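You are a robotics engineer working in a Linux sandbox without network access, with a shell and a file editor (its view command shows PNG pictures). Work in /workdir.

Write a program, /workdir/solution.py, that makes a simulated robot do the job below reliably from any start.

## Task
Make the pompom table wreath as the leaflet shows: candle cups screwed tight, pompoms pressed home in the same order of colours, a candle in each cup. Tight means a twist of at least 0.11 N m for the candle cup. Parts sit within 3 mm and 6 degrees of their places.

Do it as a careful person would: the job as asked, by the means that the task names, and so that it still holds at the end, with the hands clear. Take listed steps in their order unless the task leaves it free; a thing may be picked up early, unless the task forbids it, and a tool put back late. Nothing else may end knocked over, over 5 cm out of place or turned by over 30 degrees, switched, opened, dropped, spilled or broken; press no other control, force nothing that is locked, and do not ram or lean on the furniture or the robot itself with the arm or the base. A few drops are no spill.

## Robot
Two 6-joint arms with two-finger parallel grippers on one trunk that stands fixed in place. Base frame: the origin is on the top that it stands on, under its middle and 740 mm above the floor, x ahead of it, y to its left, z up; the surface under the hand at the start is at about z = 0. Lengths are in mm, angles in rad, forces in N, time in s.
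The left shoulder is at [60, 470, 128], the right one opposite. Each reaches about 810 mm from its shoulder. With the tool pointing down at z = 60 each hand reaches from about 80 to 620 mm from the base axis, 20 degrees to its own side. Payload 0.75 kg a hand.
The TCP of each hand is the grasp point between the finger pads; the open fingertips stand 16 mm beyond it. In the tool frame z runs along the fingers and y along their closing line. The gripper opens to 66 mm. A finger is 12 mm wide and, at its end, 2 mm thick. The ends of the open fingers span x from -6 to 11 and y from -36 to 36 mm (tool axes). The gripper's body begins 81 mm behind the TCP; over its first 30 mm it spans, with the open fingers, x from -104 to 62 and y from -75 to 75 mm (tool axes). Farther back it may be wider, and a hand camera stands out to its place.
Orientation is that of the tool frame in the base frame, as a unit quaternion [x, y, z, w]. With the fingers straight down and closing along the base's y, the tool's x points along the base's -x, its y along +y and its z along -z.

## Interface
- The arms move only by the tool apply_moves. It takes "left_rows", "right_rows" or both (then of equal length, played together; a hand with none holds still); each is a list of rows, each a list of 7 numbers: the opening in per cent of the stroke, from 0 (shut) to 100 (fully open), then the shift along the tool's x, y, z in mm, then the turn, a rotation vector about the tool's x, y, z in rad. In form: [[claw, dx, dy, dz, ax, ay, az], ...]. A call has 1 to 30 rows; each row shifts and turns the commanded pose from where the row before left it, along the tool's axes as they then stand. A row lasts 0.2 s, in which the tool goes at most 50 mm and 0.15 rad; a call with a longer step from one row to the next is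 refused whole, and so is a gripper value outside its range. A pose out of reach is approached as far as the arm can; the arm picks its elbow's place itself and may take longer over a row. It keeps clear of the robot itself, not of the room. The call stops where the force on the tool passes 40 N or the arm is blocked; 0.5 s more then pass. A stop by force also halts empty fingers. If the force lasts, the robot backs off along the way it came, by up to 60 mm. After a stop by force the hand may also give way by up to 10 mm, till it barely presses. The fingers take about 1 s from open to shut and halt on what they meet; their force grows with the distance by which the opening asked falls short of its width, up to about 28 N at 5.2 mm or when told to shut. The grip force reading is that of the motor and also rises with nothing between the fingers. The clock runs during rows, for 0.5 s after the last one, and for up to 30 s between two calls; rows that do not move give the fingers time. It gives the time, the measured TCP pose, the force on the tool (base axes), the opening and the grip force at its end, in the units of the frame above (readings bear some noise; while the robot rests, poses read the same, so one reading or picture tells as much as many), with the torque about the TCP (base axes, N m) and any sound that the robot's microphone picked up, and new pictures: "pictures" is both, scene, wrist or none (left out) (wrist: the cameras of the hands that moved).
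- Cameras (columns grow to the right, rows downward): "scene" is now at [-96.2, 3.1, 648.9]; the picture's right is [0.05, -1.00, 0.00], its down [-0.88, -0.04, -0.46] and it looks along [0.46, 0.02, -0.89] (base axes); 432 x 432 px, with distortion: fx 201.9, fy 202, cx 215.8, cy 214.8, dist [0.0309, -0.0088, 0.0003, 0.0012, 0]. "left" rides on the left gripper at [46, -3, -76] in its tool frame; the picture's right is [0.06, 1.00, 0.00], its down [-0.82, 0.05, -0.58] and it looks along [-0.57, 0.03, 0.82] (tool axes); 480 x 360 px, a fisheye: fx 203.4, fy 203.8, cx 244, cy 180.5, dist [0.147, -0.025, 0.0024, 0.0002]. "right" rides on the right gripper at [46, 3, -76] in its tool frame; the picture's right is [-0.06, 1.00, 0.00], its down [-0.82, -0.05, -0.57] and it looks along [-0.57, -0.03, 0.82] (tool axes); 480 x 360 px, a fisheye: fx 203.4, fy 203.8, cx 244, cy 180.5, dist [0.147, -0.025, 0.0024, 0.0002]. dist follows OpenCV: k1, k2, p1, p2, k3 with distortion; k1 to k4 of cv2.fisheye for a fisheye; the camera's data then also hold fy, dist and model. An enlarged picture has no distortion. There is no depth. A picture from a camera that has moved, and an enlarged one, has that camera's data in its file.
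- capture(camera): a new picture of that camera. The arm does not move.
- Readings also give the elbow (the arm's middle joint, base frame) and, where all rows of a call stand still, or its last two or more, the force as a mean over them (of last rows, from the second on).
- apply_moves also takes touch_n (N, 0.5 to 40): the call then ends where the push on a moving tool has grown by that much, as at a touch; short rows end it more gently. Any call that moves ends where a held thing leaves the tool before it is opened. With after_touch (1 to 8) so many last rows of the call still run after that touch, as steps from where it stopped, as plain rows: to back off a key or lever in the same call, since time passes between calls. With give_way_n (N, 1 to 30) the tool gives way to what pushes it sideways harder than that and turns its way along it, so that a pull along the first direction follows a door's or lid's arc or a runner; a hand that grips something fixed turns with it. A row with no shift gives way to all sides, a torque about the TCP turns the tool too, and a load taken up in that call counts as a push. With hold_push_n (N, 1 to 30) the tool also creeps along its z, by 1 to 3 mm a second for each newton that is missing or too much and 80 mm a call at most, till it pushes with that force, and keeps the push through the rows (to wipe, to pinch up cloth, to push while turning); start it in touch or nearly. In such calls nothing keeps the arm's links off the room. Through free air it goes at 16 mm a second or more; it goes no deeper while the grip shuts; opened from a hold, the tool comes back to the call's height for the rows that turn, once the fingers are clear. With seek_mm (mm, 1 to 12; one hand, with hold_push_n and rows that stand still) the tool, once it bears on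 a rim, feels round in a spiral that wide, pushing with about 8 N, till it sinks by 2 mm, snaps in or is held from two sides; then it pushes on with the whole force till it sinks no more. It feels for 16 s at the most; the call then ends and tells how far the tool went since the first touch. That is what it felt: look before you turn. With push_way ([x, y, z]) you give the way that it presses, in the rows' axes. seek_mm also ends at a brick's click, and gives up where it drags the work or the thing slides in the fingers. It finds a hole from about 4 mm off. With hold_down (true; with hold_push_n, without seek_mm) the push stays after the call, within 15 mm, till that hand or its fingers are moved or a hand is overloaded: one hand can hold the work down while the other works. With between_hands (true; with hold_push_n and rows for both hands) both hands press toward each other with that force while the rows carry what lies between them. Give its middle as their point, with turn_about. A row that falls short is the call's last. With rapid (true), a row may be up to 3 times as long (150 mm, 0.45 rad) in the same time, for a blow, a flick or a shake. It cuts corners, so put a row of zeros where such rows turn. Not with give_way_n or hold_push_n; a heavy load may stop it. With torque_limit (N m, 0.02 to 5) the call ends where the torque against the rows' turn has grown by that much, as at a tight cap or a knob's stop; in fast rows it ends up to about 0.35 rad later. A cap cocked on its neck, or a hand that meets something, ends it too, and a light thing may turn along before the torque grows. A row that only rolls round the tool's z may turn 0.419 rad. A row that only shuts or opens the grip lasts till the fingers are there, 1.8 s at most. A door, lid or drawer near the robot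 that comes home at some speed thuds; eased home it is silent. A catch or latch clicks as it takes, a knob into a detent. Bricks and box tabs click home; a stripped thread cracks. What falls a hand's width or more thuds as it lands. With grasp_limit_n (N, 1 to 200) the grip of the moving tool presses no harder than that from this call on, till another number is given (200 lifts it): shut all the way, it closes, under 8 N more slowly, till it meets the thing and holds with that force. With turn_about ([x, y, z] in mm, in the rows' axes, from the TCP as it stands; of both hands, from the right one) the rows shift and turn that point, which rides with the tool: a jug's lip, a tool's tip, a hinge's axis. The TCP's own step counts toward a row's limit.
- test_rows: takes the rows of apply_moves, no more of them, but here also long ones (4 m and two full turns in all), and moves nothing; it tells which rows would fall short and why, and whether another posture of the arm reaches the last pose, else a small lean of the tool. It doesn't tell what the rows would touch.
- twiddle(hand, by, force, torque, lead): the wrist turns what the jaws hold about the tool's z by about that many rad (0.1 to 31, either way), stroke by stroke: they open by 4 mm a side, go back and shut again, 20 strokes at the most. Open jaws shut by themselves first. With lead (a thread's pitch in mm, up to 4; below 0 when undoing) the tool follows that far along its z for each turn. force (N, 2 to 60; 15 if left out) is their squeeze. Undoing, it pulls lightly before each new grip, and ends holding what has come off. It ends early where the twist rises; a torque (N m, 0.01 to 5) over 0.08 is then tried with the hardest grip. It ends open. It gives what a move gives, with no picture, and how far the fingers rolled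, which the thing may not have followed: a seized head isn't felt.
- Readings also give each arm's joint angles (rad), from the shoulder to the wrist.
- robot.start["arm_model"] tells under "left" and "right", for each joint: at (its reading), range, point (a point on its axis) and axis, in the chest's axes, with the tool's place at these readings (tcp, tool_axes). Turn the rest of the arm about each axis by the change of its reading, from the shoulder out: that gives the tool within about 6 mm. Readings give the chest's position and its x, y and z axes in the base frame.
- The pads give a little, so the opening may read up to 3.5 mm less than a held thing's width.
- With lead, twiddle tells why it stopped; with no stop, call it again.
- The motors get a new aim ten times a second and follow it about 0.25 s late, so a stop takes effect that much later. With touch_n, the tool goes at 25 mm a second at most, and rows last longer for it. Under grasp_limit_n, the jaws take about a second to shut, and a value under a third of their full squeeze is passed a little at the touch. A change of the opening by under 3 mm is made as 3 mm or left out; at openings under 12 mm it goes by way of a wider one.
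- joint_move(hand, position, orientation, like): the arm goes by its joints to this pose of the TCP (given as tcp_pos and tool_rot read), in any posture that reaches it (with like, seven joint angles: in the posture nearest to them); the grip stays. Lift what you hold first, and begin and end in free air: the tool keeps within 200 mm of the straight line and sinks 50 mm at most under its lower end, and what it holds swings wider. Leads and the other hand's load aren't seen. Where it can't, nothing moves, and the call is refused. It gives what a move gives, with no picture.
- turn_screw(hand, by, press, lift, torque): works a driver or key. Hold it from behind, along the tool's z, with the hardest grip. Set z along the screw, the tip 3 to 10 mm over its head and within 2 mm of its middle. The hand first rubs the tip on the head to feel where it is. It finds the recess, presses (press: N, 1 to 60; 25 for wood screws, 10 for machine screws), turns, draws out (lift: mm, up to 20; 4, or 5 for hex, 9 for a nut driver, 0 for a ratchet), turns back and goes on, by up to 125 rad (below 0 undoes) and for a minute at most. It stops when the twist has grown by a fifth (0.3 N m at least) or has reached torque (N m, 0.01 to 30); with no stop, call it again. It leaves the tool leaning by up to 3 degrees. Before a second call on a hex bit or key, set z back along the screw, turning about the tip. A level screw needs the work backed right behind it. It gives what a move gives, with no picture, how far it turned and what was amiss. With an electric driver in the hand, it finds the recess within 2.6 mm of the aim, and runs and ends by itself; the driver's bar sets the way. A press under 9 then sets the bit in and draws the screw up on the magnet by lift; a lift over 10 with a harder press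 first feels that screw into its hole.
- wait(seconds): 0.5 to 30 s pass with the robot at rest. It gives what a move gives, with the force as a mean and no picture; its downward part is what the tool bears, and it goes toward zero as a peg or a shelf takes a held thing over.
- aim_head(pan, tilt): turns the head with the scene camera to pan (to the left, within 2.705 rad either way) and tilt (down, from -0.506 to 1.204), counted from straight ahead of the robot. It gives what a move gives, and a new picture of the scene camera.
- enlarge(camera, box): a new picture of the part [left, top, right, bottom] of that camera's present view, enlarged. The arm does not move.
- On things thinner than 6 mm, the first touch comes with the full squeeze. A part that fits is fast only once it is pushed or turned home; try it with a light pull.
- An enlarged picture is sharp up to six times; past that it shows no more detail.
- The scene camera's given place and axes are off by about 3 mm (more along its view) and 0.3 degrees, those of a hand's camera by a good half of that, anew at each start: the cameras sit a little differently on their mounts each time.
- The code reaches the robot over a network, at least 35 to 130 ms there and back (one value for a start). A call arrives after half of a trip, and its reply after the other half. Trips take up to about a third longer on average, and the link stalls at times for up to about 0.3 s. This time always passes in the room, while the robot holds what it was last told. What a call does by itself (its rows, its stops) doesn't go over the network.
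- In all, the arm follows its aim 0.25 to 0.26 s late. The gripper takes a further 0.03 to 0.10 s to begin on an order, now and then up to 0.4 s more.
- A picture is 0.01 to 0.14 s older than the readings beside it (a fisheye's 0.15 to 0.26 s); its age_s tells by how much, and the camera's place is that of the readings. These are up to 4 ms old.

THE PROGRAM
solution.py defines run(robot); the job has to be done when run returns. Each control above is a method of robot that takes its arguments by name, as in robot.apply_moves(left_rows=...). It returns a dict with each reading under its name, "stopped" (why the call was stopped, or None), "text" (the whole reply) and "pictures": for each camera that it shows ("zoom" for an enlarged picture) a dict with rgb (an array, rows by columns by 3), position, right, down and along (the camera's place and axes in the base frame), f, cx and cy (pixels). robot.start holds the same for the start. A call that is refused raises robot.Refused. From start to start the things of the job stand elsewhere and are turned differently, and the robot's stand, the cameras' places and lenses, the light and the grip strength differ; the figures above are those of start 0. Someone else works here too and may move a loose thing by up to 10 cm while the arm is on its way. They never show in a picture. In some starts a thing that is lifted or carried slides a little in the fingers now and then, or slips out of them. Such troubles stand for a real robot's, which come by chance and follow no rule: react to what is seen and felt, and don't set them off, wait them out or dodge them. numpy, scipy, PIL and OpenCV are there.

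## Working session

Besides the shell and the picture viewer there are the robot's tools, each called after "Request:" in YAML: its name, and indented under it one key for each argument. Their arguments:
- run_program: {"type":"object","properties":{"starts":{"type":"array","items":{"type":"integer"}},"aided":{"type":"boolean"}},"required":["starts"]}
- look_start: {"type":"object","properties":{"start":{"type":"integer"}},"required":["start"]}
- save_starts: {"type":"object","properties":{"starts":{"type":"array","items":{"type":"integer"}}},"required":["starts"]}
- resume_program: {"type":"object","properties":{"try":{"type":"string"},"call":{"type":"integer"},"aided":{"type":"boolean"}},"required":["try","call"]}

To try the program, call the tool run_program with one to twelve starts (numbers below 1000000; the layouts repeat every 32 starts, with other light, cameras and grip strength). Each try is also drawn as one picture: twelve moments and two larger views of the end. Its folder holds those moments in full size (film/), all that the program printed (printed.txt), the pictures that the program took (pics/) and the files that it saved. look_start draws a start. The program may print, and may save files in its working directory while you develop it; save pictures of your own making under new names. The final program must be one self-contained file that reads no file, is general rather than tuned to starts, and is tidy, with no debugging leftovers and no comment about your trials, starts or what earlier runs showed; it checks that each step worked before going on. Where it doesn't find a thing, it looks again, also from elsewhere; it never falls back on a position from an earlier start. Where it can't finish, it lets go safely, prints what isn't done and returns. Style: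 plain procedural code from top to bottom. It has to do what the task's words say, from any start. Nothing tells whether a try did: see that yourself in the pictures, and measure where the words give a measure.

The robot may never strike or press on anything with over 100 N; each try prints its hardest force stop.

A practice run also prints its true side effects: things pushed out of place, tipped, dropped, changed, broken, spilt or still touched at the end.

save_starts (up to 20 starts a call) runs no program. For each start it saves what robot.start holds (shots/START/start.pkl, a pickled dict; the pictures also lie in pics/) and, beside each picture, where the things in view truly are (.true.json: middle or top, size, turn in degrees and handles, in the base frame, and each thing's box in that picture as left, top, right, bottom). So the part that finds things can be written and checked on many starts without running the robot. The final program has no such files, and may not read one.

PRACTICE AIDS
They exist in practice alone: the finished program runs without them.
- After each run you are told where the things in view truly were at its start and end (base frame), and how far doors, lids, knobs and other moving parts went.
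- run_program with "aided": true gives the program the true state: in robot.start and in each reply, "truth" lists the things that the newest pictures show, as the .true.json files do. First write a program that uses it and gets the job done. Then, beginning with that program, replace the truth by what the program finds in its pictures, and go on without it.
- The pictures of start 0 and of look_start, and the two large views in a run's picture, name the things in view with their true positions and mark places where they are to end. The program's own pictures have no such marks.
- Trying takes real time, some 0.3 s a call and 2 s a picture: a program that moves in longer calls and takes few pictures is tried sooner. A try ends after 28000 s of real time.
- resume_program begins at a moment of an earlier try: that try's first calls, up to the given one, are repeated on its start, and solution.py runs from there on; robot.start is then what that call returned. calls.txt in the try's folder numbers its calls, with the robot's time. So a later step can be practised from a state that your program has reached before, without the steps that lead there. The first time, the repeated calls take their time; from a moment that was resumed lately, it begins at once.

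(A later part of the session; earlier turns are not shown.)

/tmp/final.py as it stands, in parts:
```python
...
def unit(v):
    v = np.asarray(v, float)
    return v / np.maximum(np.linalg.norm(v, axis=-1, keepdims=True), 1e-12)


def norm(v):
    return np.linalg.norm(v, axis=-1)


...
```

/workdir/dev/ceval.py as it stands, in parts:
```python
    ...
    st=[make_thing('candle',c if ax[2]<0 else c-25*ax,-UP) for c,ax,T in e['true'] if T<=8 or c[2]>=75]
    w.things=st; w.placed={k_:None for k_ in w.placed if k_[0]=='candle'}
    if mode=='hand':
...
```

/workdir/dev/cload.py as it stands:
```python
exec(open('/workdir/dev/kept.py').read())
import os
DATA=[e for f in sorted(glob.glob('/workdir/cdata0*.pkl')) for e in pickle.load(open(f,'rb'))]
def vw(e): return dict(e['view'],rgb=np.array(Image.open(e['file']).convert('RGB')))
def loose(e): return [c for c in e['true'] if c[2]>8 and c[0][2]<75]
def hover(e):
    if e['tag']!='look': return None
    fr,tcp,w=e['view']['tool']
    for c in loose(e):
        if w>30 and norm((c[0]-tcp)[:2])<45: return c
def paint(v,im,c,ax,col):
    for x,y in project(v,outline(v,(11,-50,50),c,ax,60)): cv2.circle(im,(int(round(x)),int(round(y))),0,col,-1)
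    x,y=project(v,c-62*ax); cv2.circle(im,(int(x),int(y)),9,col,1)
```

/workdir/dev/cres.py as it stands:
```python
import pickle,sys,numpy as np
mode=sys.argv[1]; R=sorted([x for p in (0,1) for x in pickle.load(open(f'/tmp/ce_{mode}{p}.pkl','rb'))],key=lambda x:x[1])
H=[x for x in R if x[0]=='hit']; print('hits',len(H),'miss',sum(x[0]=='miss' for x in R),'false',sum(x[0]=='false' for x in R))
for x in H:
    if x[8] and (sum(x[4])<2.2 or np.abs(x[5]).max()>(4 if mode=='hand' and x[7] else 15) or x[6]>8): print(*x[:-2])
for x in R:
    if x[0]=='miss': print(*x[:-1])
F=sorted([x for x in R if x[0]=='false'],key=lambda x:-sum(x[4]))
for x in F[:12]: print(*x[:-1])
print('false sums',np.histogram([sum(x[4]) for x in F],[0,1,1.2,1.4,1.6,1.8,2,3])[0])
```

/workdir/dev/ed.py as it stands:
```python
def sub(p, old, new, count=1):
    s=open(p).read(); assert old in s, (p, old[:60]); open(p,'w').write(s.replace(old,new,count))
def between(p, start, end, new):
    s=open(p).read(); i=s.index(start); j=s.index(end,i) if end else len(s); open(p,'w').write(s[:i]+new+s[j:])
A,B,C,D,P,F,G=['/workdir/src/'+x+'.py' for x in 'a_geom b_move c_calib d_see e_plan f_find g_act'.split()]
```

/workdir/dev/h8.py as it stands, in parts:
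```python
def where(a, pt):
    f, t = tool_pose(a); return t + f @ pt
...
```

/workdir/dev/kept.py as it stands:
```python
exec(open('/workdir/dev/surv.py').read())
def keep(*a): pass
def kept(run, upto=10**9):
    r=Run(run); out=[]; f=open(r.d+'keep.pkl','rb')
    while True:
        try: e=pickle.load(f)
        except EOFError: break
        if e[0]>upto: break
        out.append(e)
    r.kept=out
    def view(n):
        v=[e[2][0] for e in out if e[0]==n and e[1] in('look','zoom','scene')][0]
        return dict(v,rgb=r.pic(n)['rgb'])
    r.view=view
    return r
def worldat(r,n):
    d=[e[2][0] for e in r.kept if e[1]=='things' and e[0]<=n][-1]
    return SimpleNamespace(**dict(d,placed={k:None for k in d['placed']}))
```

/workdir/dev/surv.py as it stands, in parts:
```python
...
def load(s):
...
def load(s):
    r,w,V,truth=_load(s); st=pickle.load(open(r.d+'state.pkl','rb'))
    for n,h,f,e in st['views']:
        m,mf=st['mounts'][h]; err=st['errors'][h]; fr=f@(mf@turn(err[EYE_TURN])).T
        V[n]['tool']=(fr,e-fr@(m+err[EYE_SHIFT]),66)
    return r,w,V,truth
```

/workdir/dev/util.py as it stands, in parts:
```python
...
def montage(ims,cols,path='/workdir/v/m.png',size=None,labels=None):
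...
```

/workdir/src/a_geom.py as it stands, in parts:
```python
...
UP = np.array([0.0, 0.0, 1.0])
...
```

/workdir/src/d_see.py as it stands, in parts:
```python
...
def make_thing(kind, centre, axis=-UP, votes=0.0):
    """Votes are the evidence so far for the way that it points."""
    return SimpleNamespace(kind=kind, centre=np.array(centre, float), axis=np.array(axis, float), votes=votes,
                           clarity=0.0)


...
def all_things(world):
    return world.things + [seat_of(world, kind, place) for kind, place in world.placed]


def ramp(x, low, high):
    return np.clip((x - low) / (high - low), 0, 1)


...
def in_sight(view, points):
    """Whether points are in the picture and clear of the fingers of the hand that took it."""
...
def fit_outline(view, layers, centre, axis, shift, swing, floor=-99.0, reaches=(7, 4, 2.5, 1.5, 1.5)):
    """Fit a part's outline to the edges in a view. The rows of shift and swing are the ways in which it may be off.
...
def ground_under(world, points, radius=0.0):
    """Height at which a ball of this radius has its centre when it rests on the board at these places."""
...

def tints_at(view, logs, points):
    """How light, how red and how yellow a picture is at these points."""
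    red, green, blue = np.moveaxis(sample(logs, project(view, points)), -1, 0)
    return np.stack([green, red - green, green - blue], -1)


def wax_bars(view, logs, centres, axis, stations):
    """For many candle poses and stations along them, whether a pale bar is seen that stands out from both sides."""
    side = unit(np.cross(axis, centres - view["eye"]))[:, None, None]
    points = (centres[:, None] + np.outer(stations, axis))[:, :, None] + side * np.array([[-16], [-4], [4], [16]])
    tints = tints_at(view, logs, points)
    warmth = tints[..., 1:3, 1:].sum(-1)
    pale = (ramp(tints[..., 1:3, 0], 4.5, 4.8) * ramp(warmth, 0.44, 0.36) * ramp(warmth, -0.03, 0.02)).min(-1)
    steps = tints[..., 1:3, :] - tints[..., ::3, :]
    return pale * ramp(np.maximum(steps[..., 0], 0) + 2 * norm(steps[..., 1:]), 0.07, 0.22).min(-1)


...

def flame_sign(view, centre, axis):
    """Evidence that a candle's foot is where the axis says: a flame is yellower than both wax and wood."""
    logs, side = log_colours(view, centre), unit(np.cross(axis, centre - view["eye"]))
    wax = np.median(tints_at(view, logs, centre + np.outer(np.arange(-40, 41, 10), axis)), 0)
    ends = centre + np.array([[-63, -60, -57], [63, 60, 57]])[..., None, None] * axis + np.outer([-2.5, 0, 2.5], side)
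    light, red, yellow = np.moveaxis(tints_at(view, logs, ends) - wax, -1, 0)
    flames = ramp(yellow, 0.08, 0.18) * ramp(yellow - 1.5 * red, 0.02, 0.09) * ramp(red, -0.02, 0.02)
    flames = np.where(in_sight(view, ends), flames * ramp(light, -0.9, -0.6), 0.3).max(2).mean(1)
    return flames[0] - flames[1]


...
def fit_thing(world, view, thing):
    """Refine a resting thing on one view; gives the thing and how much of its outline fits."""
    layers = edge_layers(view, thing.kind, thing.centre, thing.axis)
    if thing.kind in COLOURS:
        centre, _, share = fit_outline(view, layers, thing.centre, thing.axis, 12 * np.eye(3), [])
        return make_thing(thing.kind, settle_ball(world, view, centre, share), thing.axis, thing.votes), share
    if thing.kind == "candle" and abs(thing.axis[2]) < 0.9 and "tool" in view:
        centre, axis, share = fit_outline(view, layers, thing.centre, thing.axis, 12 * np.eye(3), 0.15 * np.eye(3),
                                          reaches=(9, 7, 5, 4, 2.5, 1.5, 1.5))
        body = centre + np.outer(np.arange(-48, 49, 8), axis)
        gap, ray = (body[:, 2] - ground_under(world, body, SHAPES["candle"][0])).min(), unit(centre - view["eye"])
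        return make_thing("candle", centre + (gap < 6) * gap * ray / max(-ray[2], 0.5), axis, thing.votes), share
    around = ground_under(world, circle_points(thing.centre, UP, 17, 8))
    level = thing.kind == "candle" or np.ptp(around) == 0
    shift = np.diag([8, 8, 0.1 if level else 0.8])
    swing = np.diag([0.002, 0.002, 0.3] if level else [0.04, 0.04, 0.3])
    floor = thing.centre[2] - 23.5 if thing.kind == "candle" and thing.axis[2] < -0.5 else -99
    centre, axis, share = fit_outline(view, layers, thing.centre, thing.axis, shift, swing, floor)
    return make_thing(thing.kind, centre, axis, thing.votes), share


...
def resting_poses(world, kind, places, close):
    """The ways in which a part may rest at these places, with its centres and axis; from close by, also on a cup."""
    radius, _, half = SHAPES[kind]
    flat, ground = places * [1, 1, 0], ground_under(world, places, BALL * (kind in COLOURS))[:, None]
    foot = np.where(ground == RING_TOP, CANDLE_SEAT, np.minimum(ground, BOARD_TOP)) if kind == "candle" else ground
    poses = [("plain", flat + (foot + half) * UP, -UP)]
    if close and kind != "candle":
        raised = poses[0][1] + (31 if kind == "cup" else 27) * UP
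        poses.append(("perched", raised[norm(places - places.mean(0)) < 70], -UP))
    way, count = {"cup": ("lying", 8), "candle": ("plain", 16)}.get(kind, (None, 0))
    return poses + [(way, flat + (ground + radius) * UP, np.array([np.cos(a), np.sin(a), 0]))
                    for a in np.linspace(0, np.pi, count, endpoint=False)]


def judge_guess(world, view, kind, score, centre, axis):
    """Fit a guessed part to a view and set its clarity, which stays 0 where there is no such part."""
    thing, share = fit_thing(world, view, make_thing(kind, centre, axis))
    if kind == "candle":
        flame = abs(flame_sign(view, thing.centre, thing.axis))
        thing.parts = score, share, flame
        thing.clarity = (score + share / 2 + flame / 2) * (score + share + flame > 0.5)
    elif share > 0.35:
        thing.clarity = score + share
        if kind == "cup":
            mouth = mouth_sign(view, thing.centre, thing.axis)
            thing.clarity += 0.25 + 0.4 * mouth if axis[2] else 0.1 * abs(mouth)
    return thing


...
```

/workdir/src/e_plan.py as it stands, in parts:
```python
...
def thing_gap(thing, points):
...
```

```bash
cd /workdir && python - <<'EOF'
exec(open('dev/ed.py').read())
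between(D,'    if thing.kind == "candle" and abs(thing.axis[2]) < 0.9 and "tool" in view:','    around = ground_under(','''    if thing.kind == "candle" and abs(thing.axis[2]) < 0.9:
        centre, axis, share = fit_outline(view, layers, thing.centre, thing.axis, 8 * np.eye(3), 0.12 * np.eye(3),
                                          reaches=(9, 7, 5, 4, 2.5, 1.5, 1.5))
        return make_thing(thing.kind, *settle_candle(world, view, centre, axis), thing.votes), share
''')
sub(D,'def tints_at(','''def settle_candle(world, view, centre, axis):
    """Move a fallen candle's ends along their lines of sight till both its halves rest on something."""
    ends = centre + np.outer([-50, 50], axis)
    slides = np.stack(np.meshgrid(*[np.arange(-40.0, 61.0, 1.5)] * 2), -1).reshape(-1, 2)
    ends = ends + slides[..., None] * unit(ends - view["eye"])
    stretch = norm(ends[:, 1] - ends[:, 0]) - 100
    ends, slides, stretch = [part[np.abs(stretch) < 9] for part in (ends, slides, stretch)]
    body = ends[:, :1] + (ends[:, 1:] - ends[:, :1]) * np.linspace(0, 1, 14)[:, None]
    gaps = np.min([body[..., 2] - ground_under(world, body, 11)]
                  + [thing_gap(thing, body) - 10 for thing in all_things(world) if thing.kind != "candle"], 0)
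    halves = np.c_[gaps[:, :7].min(1), gaps[:, 7:].min(1)]
    spread = 0.08 * norm(centre - view["eye"])
    best = ends[(norm(halves / 1.5) ** 2 + (stretch / 2.5) ** 2 + norm(slides / spread) ** 2).argmin()]
    return best.mean(0), unit(best[1] - best[0])


def tints_at(''')
sub(D,'(score + share + flame > 0.5)','(2 * score + share + flame > 2.2)')
EOF
sed -i 's/sum(x\[4\])<2.2/(x[4][0]+sum(x[4]))<3.1/; s/key=lambda x:-sum(x\[4\])/key=lambda x:-sum(x[4])-x[4][0]/; s/\[sum(x\[4\]) for x in F\],\[0,1,1.2,1.4,1.6,1.8,2,3\]/[sum(x[4])+x[4][0] for x in F],[0,2.2,2.4,2.6,2.8,3,5]/' dev/cres.py
python dev/ceval.py hand 0 & python dev/ceval.py hand 1; wait; python dev/cres.py hand; python dev/ceval.py scene 0 & python dev/ceval.py scene 1; wait; python dev/cres.py scene
```

```text
hand 176 41.05973982810974
hand 176 42.48438310623169
hits 67 miss 6 false 41
hit 938 1005 931 [1.0, 0.94, 0.0] [-19.8, -0.7, 9.3] 35 False
hit 954 1005 974 [1.0, 0.91, 0.0] [-19.8, -2.0, 8.8] 33 False
hit 967 1005 991 [1.0, 0.97, 0.3] [-20.4, -2.7, 9.0] 33 False
hit 980 1005 1008 [1.0, 0.98, 0.1] [0.7, 0.9, 1.3] 33 False
hit 1006 1005 1042 [1.0, 0.94, 0.68] [1.2, 0.9, 0.7] 33 False
hit 1035 1005 1110 [1.0, 0.95, 0.0] [-20.8, -1.5, 8.6] 33 False
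hit 1061 1005 1144 [0.81, 0.4, 0.3] [-25.1, 9.2, 41.5] 74 False
hit 1100 1005 1195 [0.96, 0.89, 0.3] [-31.7, -0.3, 8.4] 27 False
hit 1178 1005 1297 [0.96, 0.99, 0.3] [5.1, 1.0, 2.1] 29 False
hit 1191 1005 1314 [1.0, 0.98, 0.41] [-1.2, 0.6, 1.3] 31 False
hit 1204 1005 1331 [0.93, 0.68, 0.3] [-18.5, 0.2, 41.5] 73 False
hit 1217 1005 1348 [1.0, 0.95, 0.3] [-19.5, -1.0, 8.6] 30 False
hit 1230 1005 1365 [0.93, 0.43, 0.38] [7.5, 1.2, 41.5] 74 False
hit 1243 1005 1382 [1.0, 0.92, 0.12] [-20.9, -1.0, 8.8] 33 False
hit 1256 1005 1399 [0.79, 0.94, 0.3] [2.8, 1.1, 1.4] 29 False
hit 1269 1005 1416 [0.71, 0.81, 0.3] [-21.3, -2.8, 8.4] 31 False
hit 1282 1005 1433 [1.0, 0.95, 0.64] [-0.0, 0.1, 1.5] 33 False
hit 1321 1005 1484 [0.8, 0.94, 0.3] [2.8, -1.2, 2.5] 29 False
hit 1403 1006 1036 [0.85, 0.59, 0.8] [0.4, -2.0, 0.2] 0 False
hit 1587 1008 1310 [0.96, 0.95, 0.03] [1.2, 0.6, 2.1] 1 True
hit 1626 1008 1361 [1.0, 0.61, 0.0] [-2.2, 1.4, 29.5] 89 True
hit 2049 1013 1127 [0.7, 1.0, 0.3] [26.9, -6.3, 0.5] 2 True
hit 2287 2025 923 [1.0, 1.0, 0.6] [0.1, 0.1, 6.5] 9 True
miss 193 1001 741 [-13.0, 199.0, 38.0] False
miss 993 1005 1025 [77.0, 367.0, 30.0] False
miss 1048 1005 1127 [78.0, 367.0, 30.0] False
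miss 1295 1005 1450 [78.0, 367.0, 30.0] False
miss 1548 1008 1259 [-5.0, 363.0, 42.0] True
miss 1716 1009 896 [7.0, 460.0, 17.0] False
false 1548 1008 1259 [0.85, 1.0, 0.3] [7.0, 327.0, 49.0] 0.4
false 1061 1005 1144 [0.8, 0.88, 0.3] [-10.0, 243.0, 20.0] -0.0
false 1282 1005 1433 [0.81, 0.82, 0.3] [-70.0, 244.0, 21.0] -0.1
false 1587 1008 1310 [0.91, 0.62, 0.3] [-130.0, 444.0, 19.0] -0.0
false 2117 1013 1265 [1.0, 0.68, 0.0] [-186.0, 392.0, 13.0] -0.0
false 2011 1013 990 [0.99, 0.7, 0.0] [-185.0, 386.0, 14.0] -0.0
false 1975 1013 878 [0.96, 0.71, 0.0] [-186.0, -387.0, 11.0] 0.0
false 778 1004 1271 [0.84, 0.62, 0.3] [16.0, -448.0, 50.0] -1.0
false 1061 1005 1144 [0.75, 0.78, 0.3] [-44.0, 328.0, 78.0] -0.6
false 1269 1005 1416 [0.8, 0.83, 0.1] [-26.0, 330.0, 50.0] -0.1
false 2063 1013 1148 [0.93, 0.64, 0.0] [-186.0, -299.0, 14.0] 0.1
false 501 1003 1060 [0.81, 0.57, 0.3] [-8.0, -327.0, 59.0] -1.0
false sums [ 0 17 16  7  0  1]
scene 188 30.150614023208618
scene 188 31.656985759735107
hits 32 miss 0 false 5
hit 495 1003 1030 [1.0, 0.7, 0.0] [25.0, 2.2, 8.7] 14 False
hit 936 1005 927 [1.0, 0.98, 0.0] [-0.0, 0.2, 1.0] 36 False
hit 1027 1005 1079 [0.92, 0.83, 0.53] [-3.3, -5.1, 4.3] 25 False
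hit 1715 1009 893 [0.99, 0.25, 0.0] [15.1, -15.7, -3.2] 52 False
false 488 1003 1023 [0.85, 0.42, 0.3] [-167.0, -11.0, 20.0] 0.0
false 487 1003 1022 [0.8, 0.66, 0.0] [-70.0, -242.0, 22.0] 0.1
false 489 1003 1024 [0.77, 0.42, 0.3] [-168.0, 19.0, 20.0] 0.0
false 496 1003 1031 [0.74, 0.77, 0.0] [-13.0, 239.0, 27.0] 0.1
false 490 1003 1025 [0.73, 0.78, 0.0] [-11.0, 241.0, 22.0] 0.1
false sums [0 4 1 0 0 0]
```

```bash
cd /workdir && cat > dev/cview.py <<'EOF'
exec(open('/workdir/dev/cload.py').read())
import sys
R=[x for m in('hand','scene') for p in (0,1) for x in pickle.load(open(f'/tmp/ce_{m}{p}.pkl','rb'))]
ims=[];labs=[]
for i in map(int,sys.argv[1:]):
    e=DATA[i]; v=vw(e); im=v['rgb'].copy()
    for x in R:
        if x[1]==i and x[-1] is not None: paint(v,im,x[-1].centre,x[-1].axis,(255,0,255) if x[0]=='hit' else (255,0,0))
    ims.append(im); labs.append(f"{i} {e['run'][9:]} {e['n']}")
montage(ims,4,labels=labs)
EOF
python dev/cview.py 1587 1548 1626 2287 1715 495 936 938 2117 488 1716 193
```

```text
(no output)
```

View /workdir/v/m.png

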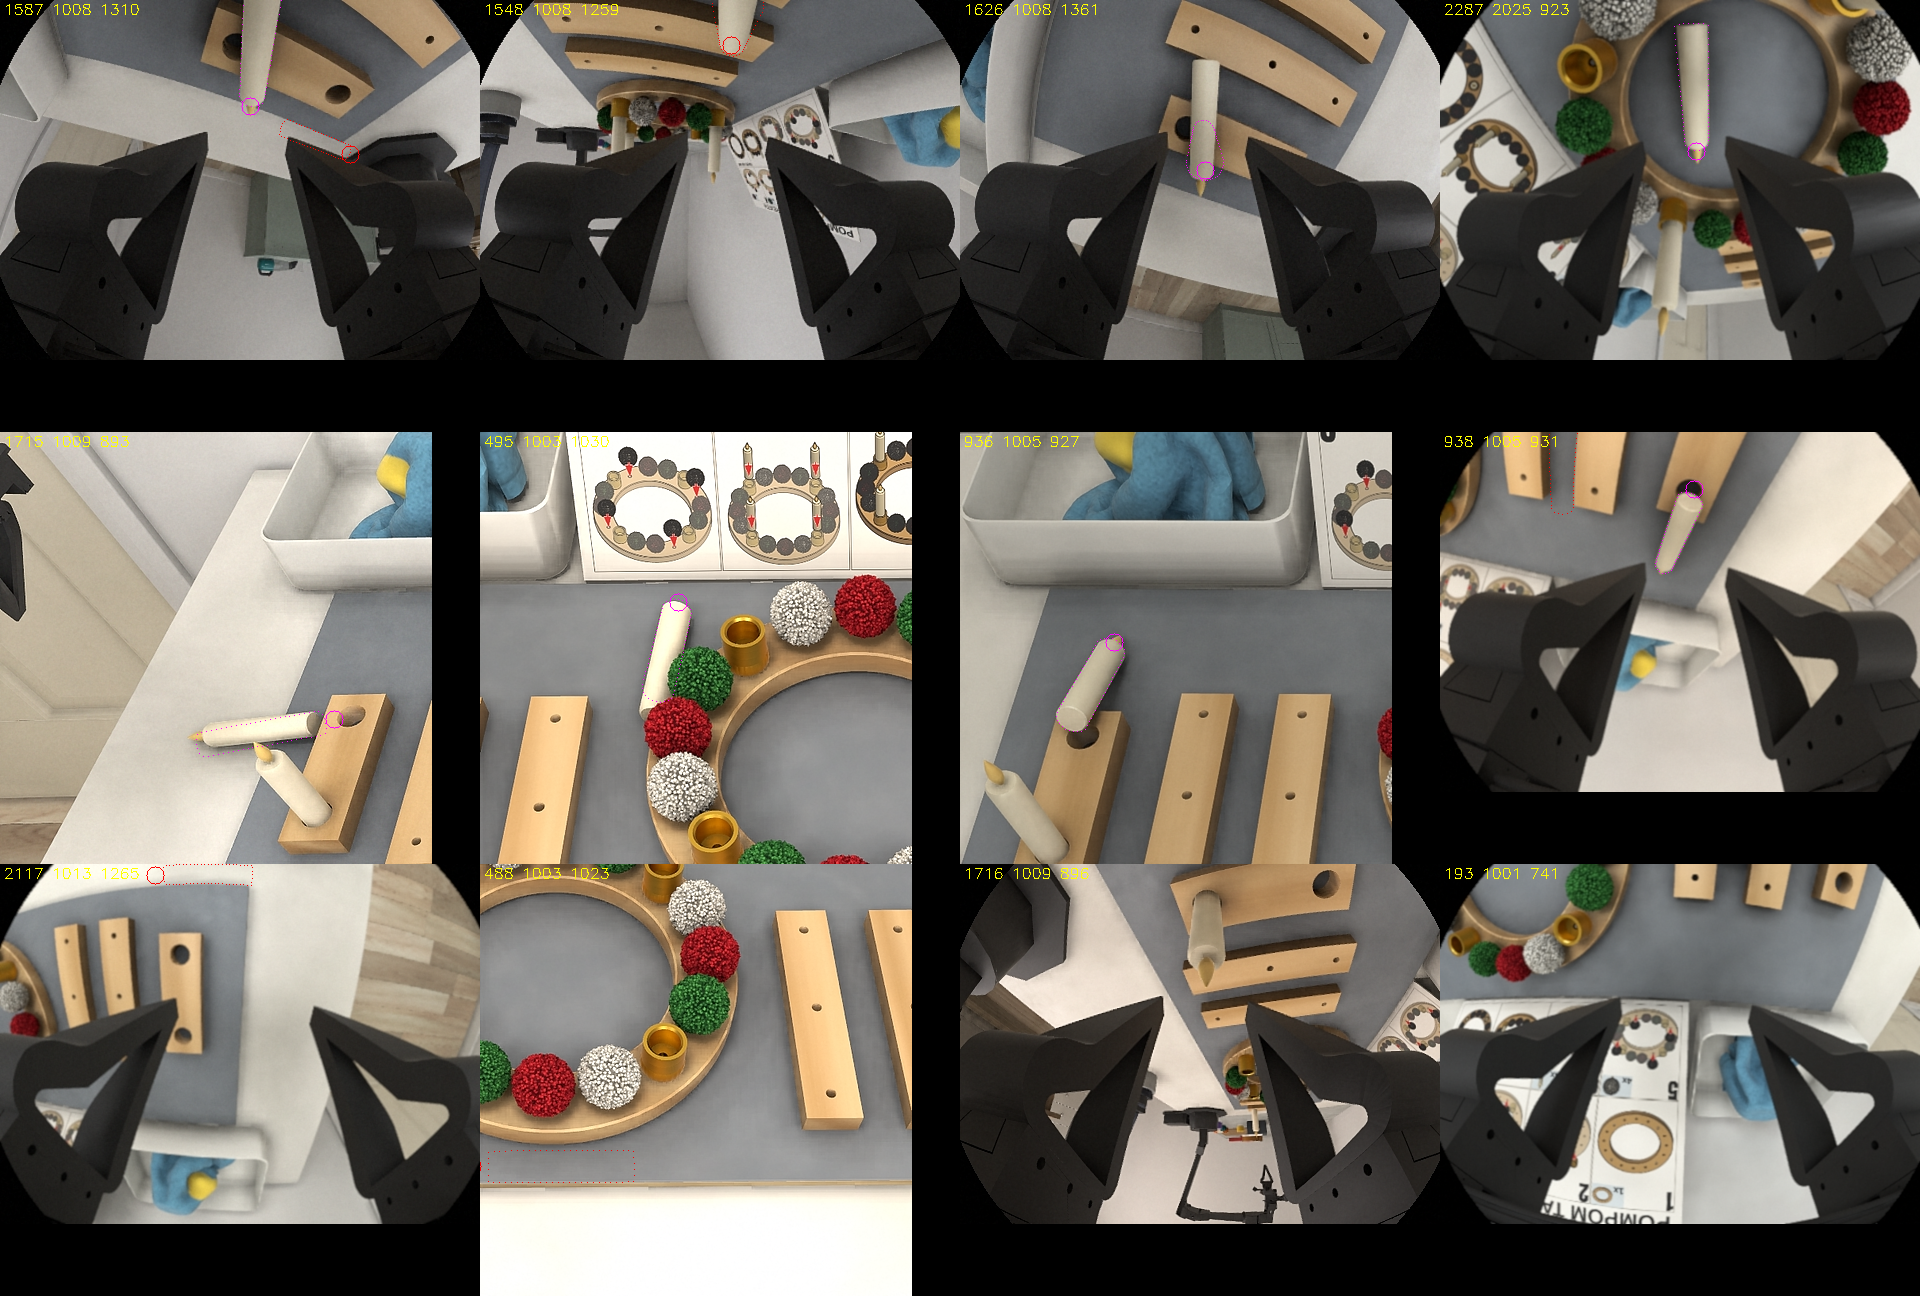

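```bash
cd /workdir && python - <<'EOF'
exec(open('dev/ed.py').read())
between(D,'def wax_bars(','def flame_sign(','''def wax_bars(view, logs, points):
    """For rows of four points across a bar, whether it is pale and stands out from both its sides."""
    tints = tints_at(view, logs, points)
    warmth, steps = tints[..., 1:3, 1:].sum(-1), tints[..., 1:3, :] - tints[..., ::3, :]
    pale = ramp(tints[..., 1:3, 0], 4.5, 4.8) * ramp(warmth, 0.44, 0.36) * ramp(warmth, -0.03, 0.02)
    contrast = ramp(np.maximum(steps[..., 0], 0) + 2 * norm(steps[..., 1:]), 0.07, 0.22)
    return (pale * contrast * ramp(steps[..., 0], -0.2, -0.05)).min(-1)


def match_candle(view, logs, centres, axis):
    """For many poses at once, how well such a bar of a candle's length is seen."""
    across = unit(np.cross(axis, centres - view["eye"]))[:, None, None] * np.array([[-16], [-4], [4], [16]])
    rows, stations = centres[:, None, None] + across, np.outer(np.r_[-45:46:10, -56, 56], axis)[:, None]
    scores, likely = np.zeros(len(centres)), wax_bars(view, logs, rows + stations[[2, 7]]).mean(1) > 0.45
    if likely.any():
        seen = in_sight(view, rows[likely, :, ::3] + stations).all(-1)
        bars = wax_bars(view, logs, rows[likely] + stations) * seen
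        scores[likely] = bars[:, :10].sum(1) / (0.6 * seen[:, :10].sum(1) + 4) - 0.15 * bars[:, 10:].sum(1)
    return scores


''')
sub(D,'''        return make_thing(thing.kind, *settle_candle(''','''        if share < 0.45:
            centre, axis = thing.centre, thing.axis
        return make_thing(thing.kind, *settle_candle(''')
sub(D,'''    way, count = {"cup": ("lying", 8), "candle": ("plain", 16)}.get(kind, (None, 0))
    return poses + [(way, flat + (ground + radius) * UP, np.array([np.cos(a), np.sin(a), 0]))
                    for a in np.linspace(0, np.pi, count, endpoint=False)]
''','''    turns = np.linspace(0, np.pi, {"cup": 8, "candle": 20}.get(kind, 0), endpoint=False)
    return poses + [("lying", flat + (ground + radius) * UP, np.array([np.cos(a), np.sin(a), 0])) for a in turns]
''')
sub(D,'"plain"','"upright"')
EOF
python dev/ceval.py hand 0 & python dev/ceval.py hand 1; wait; python dev/cres.py hand | grep -v 'hit .* 1005 '; python dev/ceval.py scene 0 & python dev/ceval.py scene 1; wait; python dev/cres.py scene
```

```text
hand 176 56.075599193573
hand 176 59.831501722335815
hits 66 miss 7 false 31
hit 399 1001 1259 [0.71, 0.87, 0.4] [-0.7, 0.3, 1.2] 2 True
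hit 1451 1008 997 [1.0, 0.95, 0.3] [5.8, 1.2, 4.7] 9 False
hit 1587 1008 1310 [0.96, 0.95, 0.03] [1.2, 0.5, 2.0] 1 True
hit 2044 1013 1073 [0.91, 0.78, 0.01] [8.0, -0.1, 3.8] 4 True
hit 2049 1013 1127 [0.71, 0.99, 0.3] [25.9, -6.1, 0.5] 1 True
hit 2287 2025 923 [1.0, 1.0, 0.47] [0.1, 0.1, 6.7] 10 True
miss 193 1001 741 [-13.0, 199.0, 38.0] False
miss 1048 1005 1127 [78.0, 367.0, 30.0] False
miss 1191 1005 1314 [78.0, 367.0, 30.0] False
miss 1295 1005 1450 [78.0, 367.0, 30.0] False
miss 1548 1008 1259 [-5.0, 363.0, 42.0] True
miss 1716 1009 896 [7.0, 460.0, 17.0] False
miss 2020 1013 1017 [166.0, 208.0, 20.0] True
false 1548 1008 1259 [0.85, 1.0, 0.3] [8.0, 326.0, 50.0] 0.4
false 201 1001 766 [0.96, 0.7, 0.3] [6.0, -361.0, 59.0] -1.0
false 501 1003 1060 [1.0, 0.69, 0.16] [8.0, -364.0, 59.0] -1.0
false 1424 1006 1078 [0.99, 0.75, 0.1] [8.0, -364.0, 59.0] -1.0
false 1587 1008 1310 [0.6, 0.63, 1.0] [-14.0, 389.0, 43.0] 0.5
false 1032 1005 1086 [1.0, 0.66, 0.1] [-91.0, -363.0, 59.0] -1.0
false 192 1001 738 [0.91, 0.56, 0.3] [-90.0, 362.0, 59.0] -1.0
false 757 1004 1204 [0.99, 0.52, 0.1] [9.0, -366.0, 59.0] -1.0
false 230 1001 868 [0.95, 0.58, 0.1] [8.0, -364.0, 59.0] -1.0
false 1961 1013 850 [1.0, 0.57, 0.0] [9.0, -364.0, 59.0] -1.0
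false 15 1000 1061 [0.98, 0.5, 0.1] [8.0, -364.0, 59.0] -1.0
false 246 1001 919 [0.88, 0.63, 0.1] [-91.0, -363.0, 59.0] -1.0
false sums [ 0 12 11  3  4  1]
scene 188 36.61728572845459
scene 188 37.925472259521484
hits 32 miss 0 false 74
hit 495 1003 1030 [1.0, 0.6, 0.0] [25.3, 1.9, 8.4] 15 False
hit 936 1005 927 [1.0, 0.98, 0.0] [-0.1, 0.2, 1.1] 36 False
hit 1027 1005 1079 [0.85, 0.77, 1.0] [2.1, -3.8, 2.5] 17 False
hit 1715 1009 893 [0.79, 0.25, 0.66] [-5.2, 1.2, -2.3] 47 False
false 677 1004 1029 [1.0, 0.68, 0.3] [-87.0, -368.0, 59.0] -1.0
false 1947 1013 813 [0.96, 0.77, 0.29] [-92.0, -364.0, 59.0] -1.0
false 1895 1010 1058 [0.93, 0.78, 0.3] [-91.0, -365.0, 59.0] -1.0
false 178 1001 716 [0.98, 0.68, 0.3] [-88.0, -367.0, 59.0] -1.0
false 1953 1013 819 [1.0, 0.59, 0.3] [31.0, -381.0, 44.0] 0.0
false 2234 1016 918 [0.95, 0.68, 0.3] [-88.0, -368.0, 59.0] -1.0
false 2240 1016 924 [0.9, 0.76, 0.3] [14.0, -368.0, 59.0] -1.0
false 1705 1009 883 [0.95, 0.65, 0.3] [-89.0, -366.0, 59.0] -1.0
false 1435 1006 1185 [0.79, 0.72, 0.52] [-32.0, 92.0, 43.0] -0.0
false 2274 1016 1063 [0.85, 0.64, 0.48] [-30.0, -90.0, 42.0] -0.0
false 1928 1010 1163 [0.91, 0.65, 0.33] [-28.0, -90.0, 42.0] -0.0
false 1436 1006 1186 [0.79, 0.75, 0.43] [-33.0, 92.0, 43.0] -0.0
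false sums [ 0 22 24 17 11  0]
```

```bash
cd /workdir && python - <<'EOF'
exec(open('dev/ed.py').read())
between(D,'def wax_bars(','def flame_sign(','''def wax_bars(view, logs, points, seen=True):
    """For rows of four points across a bar, whether it is pale and stands out from those sides that are seen."""
    tints = tints_at(view, logs, points)
    warmth, steps = tints[..., 1:3, 1:].sum(-1), tints[..., 1:3, :] - tints[..., ::3, :]
    pale = ramp(tints[..., 1:3, 0], 4.5, 4.8) * ramp(warmth, 0.44, 0.36) * ramp(warmth, -0.03, 0.02)
    contrast = ramp(np.maximum(steps[..., 0], 0) + 2 * norm(steps[..., 1:]), 0.07, 0.22)
    return (pale * np.where(seen, contrast * ramp(steps[..., 0], -0.2, -0.05), 0.7)).min(-1)


def match_candle(view, logs, centres, axis):
    """For many poses at once, how well such a bar of a candle's length is seen."""
    across = unit(np.cross(axis, centres - view["eye"]))[:, None, None] * np.array([[-16], [-4], [4], [16]])
    rows, stations = centres[:, None, None] + across, np.outer(np.r_[-45:46:10, -56, 56], axis)[:, None]
    scores, likely = np.zeros(len(centres)), wax_bars(view, logs, rows + stations[[2, 7]]).mean(1) > 0.45
    if likely.any():
        points = rows[likely] + stations
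        seen = in_sight(view, points.mean(2))
        bars = wax_bars(view, logs, points, in_sight(view, points[:, :, ::3])) * seen
        scores[likely] = bars[:, :10].sum(1) / (0.6 * seen[:, :10].sum(1) + 4) - 0.15 * bars[:, 10:].sum(1)
    return scores


''')
sub('dev/ceval.py',"    w.things=st;","""    for o in DATA[max(i-6,0):i+7]:
        if o['run']==e['run'] and abs(o['n']-e['n'])<30:
            for c,ax,T in o['true']:
                if T<=8 and c[2]<100 and not any(norm((c-t.centre)[:2])<5 for t in st): st.append(make_thing('candle',c if ax[2]<0 else c-25*ax,-UP))
    st+=[t for t in w.things if t.kind=='candle' and t.clarity==3 and e['tag']=='scene' and '1005' not in e['run']]
    w.things=st;""")
EOF
python dev/ceval.py hand 0 & python dev/ceval.py hand 1; wait; python dev/cres.py hand | grep -v 'hit .* 1005 '; python dev/ceval.py scene 0 & python dev/ceval.py scene 1; wait; python dev/cres.py scene
```

```text
hand 176 54.76169466972351
hand 176 56.90475010871887
hits 69 miss 4 false 12
hit 399 1001 1259 [0.82, 0.97, 0.35] [-0.4, 0.4, 1.1] 2 True
hit 1451 1008 997 [0.98, 0.68, 0.2] [22.9, 0.6, 1.2] 2 False
hit 1587 1008 1310 [0.96, 0.95, 0.03] [1.2, 0.5, 2.0] 1 True
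hit 2020 1013 1017 [0.7, 1.0, 0.7] [-1.2, -1.5, 0.0] 1 True
hit 2049 1013 1127 [0.74, 0.99, 0.3] [24.4, -6.2, 0.3] 1 True
hit 2287 2025 923 [1.0, 1.0, 0.47] [0.1, 0.1, 6.7] 10 True
miss 193 1001 741 [-13.0, 199.0, 38.0] False
miss 1048 1005 1127 [78.0, 367.0, 30.0] False
miss 1548 1008 1259 [-5.0, 363.0, 42.0] True
miss 1716 1009 896 [7.0, 460.0, 17.0] False
false 1548 1008 1259 [0.85, 1.0, 0.3] [8.0, 326.0, 50.0] 0.4
false 1587 1008 1310 [0.6, 0.63, 1.0] [-14.0, 389.0, 43.0] 0.5
false 1282 1005 1433 [0.69, 0.76, 0.3] [-39.0, 330.0, 66.0] -0.3
false 1061 1005 1144 [0.75, 0.82, 0.1] [-33.0, 329.0, 83.0] -0.5
false 2252 1016 992 [0.83, 0.45, 0.3] [-57.0, -300.0, 39.0] 0.0
false 757 1004 1204 [0.66, 0.76, 0.3] [137.0, -450.0, 12.0] -0.0
false 1587 1008 1310 [0.67, 0.65, 0.3] [-115.0, 442.0, 20.0] 0.0
false 193 1001 741 [0.66, 0.85, 0.1] [191.0, 153.0, 21.0] -0.0
false 2063 1013 1148 [0.63, 0.78, 0.2] [-186.0, -357.0, 11.0] 0.0
false 1006 1005 1042 [0.6, 0.72, 0.3] [-52.0, 317.0, 49.0] -0.5
false 1061 1005 1144 [0.66, 0.59, 0.3] [53.0, 369.0, 37.0] -0.3
false 1269 1005 1416 [0.55, 0.81, 0.3] [64.0, 369.0, 35.0] 0.3
false sums [0 7 3 0 1 1]
scene 188 32.92024350166321
scene 188 35.689149141311646
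hits 32 miss 0 false 4
hit 495 1003 1030 [1.0, 0.6, 0.0] [25.3, 1.9, 8.4] 15 False
hit 936 1005 927 [1.0, 0.98, 0.0] [-0.1, 0.2, 1.1] 36 False
hit 1027 1005 1079 [0.91, 0.77, 1.0] [2.1, -3.8, 2.5] 17 False
hit 1715 1009 893 [0.88, 0.24, 0.33] [-7.2, 3.8, -1.5] 46 False
false 488 1003 1023 [0.84, 0.42, 0.3] [-165.0, -9.0, 20.0] 0.0
false 9 1000 1031 [0.59, 0.22, 0.93] [-25.0, 141.0, 42.0] -0.0
false 2338 2025 1039 [0.53, 0.2, 1.0] [22.0, -103.0, 42.0] -0.0
false 495 1003 1030 [0.71, 0.43, 0.37] [169.0, 19.0, 20.0] -0.0
false sums [0 3 1 0 0 0]
```

```bash
cd /workdir && ls && wc -l src/*.py && cat dev/ed.py && cat mk.sh
```

```text
__pycache__
cdata033.pkl
cviews.pkl
dev
final_v1.py
final_v2.py
final_v3.py
final_v4.py
fric.pkl
la.pkl
lb.pkl
loads.pkl
mk.sh
pics
runs
shots
solution.py
src
src_old1
src_old2
src_old3
src_old4
src_old5
src_old6
src_old7
src_old8
src_old9
start0
t1.py
t10.py
t11.py
t2.py
t3.py
t4.py
t5.py
t6.py
t7.py
t8.py
t9.py
t_list.py
v
   178 src/a_geom.py
   204 src/b_move.py
   223 src/c_calib.py
   487 src/d_see.py
   276 src/e_plan.py
   292 src/f_find.py
   559 src/g_act.py
  2219 total
def sub(p, old, new, count=1):
    s=open(p).read(); assert old in s, (p, old[:60]); open(p,'w').write(s.replace(old,new,count))
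def between(p, start, end, new):
    s=open(p).read(); i=s.index(start); j=s.index(end,i) if end else len(s); open(p,'w').write(s[:i]+new+s[j:])
A,B,C,D,P,F,G=['/workdir/src/'+x+'.py' for x in 'a_geom b_move c_calib d_see e_plan f_find g_act'.split()]
#!/bin/bash
# usage: mk.sh extra files...
cat src/*.py "$@" dev/logwrap.py > solution.py
```

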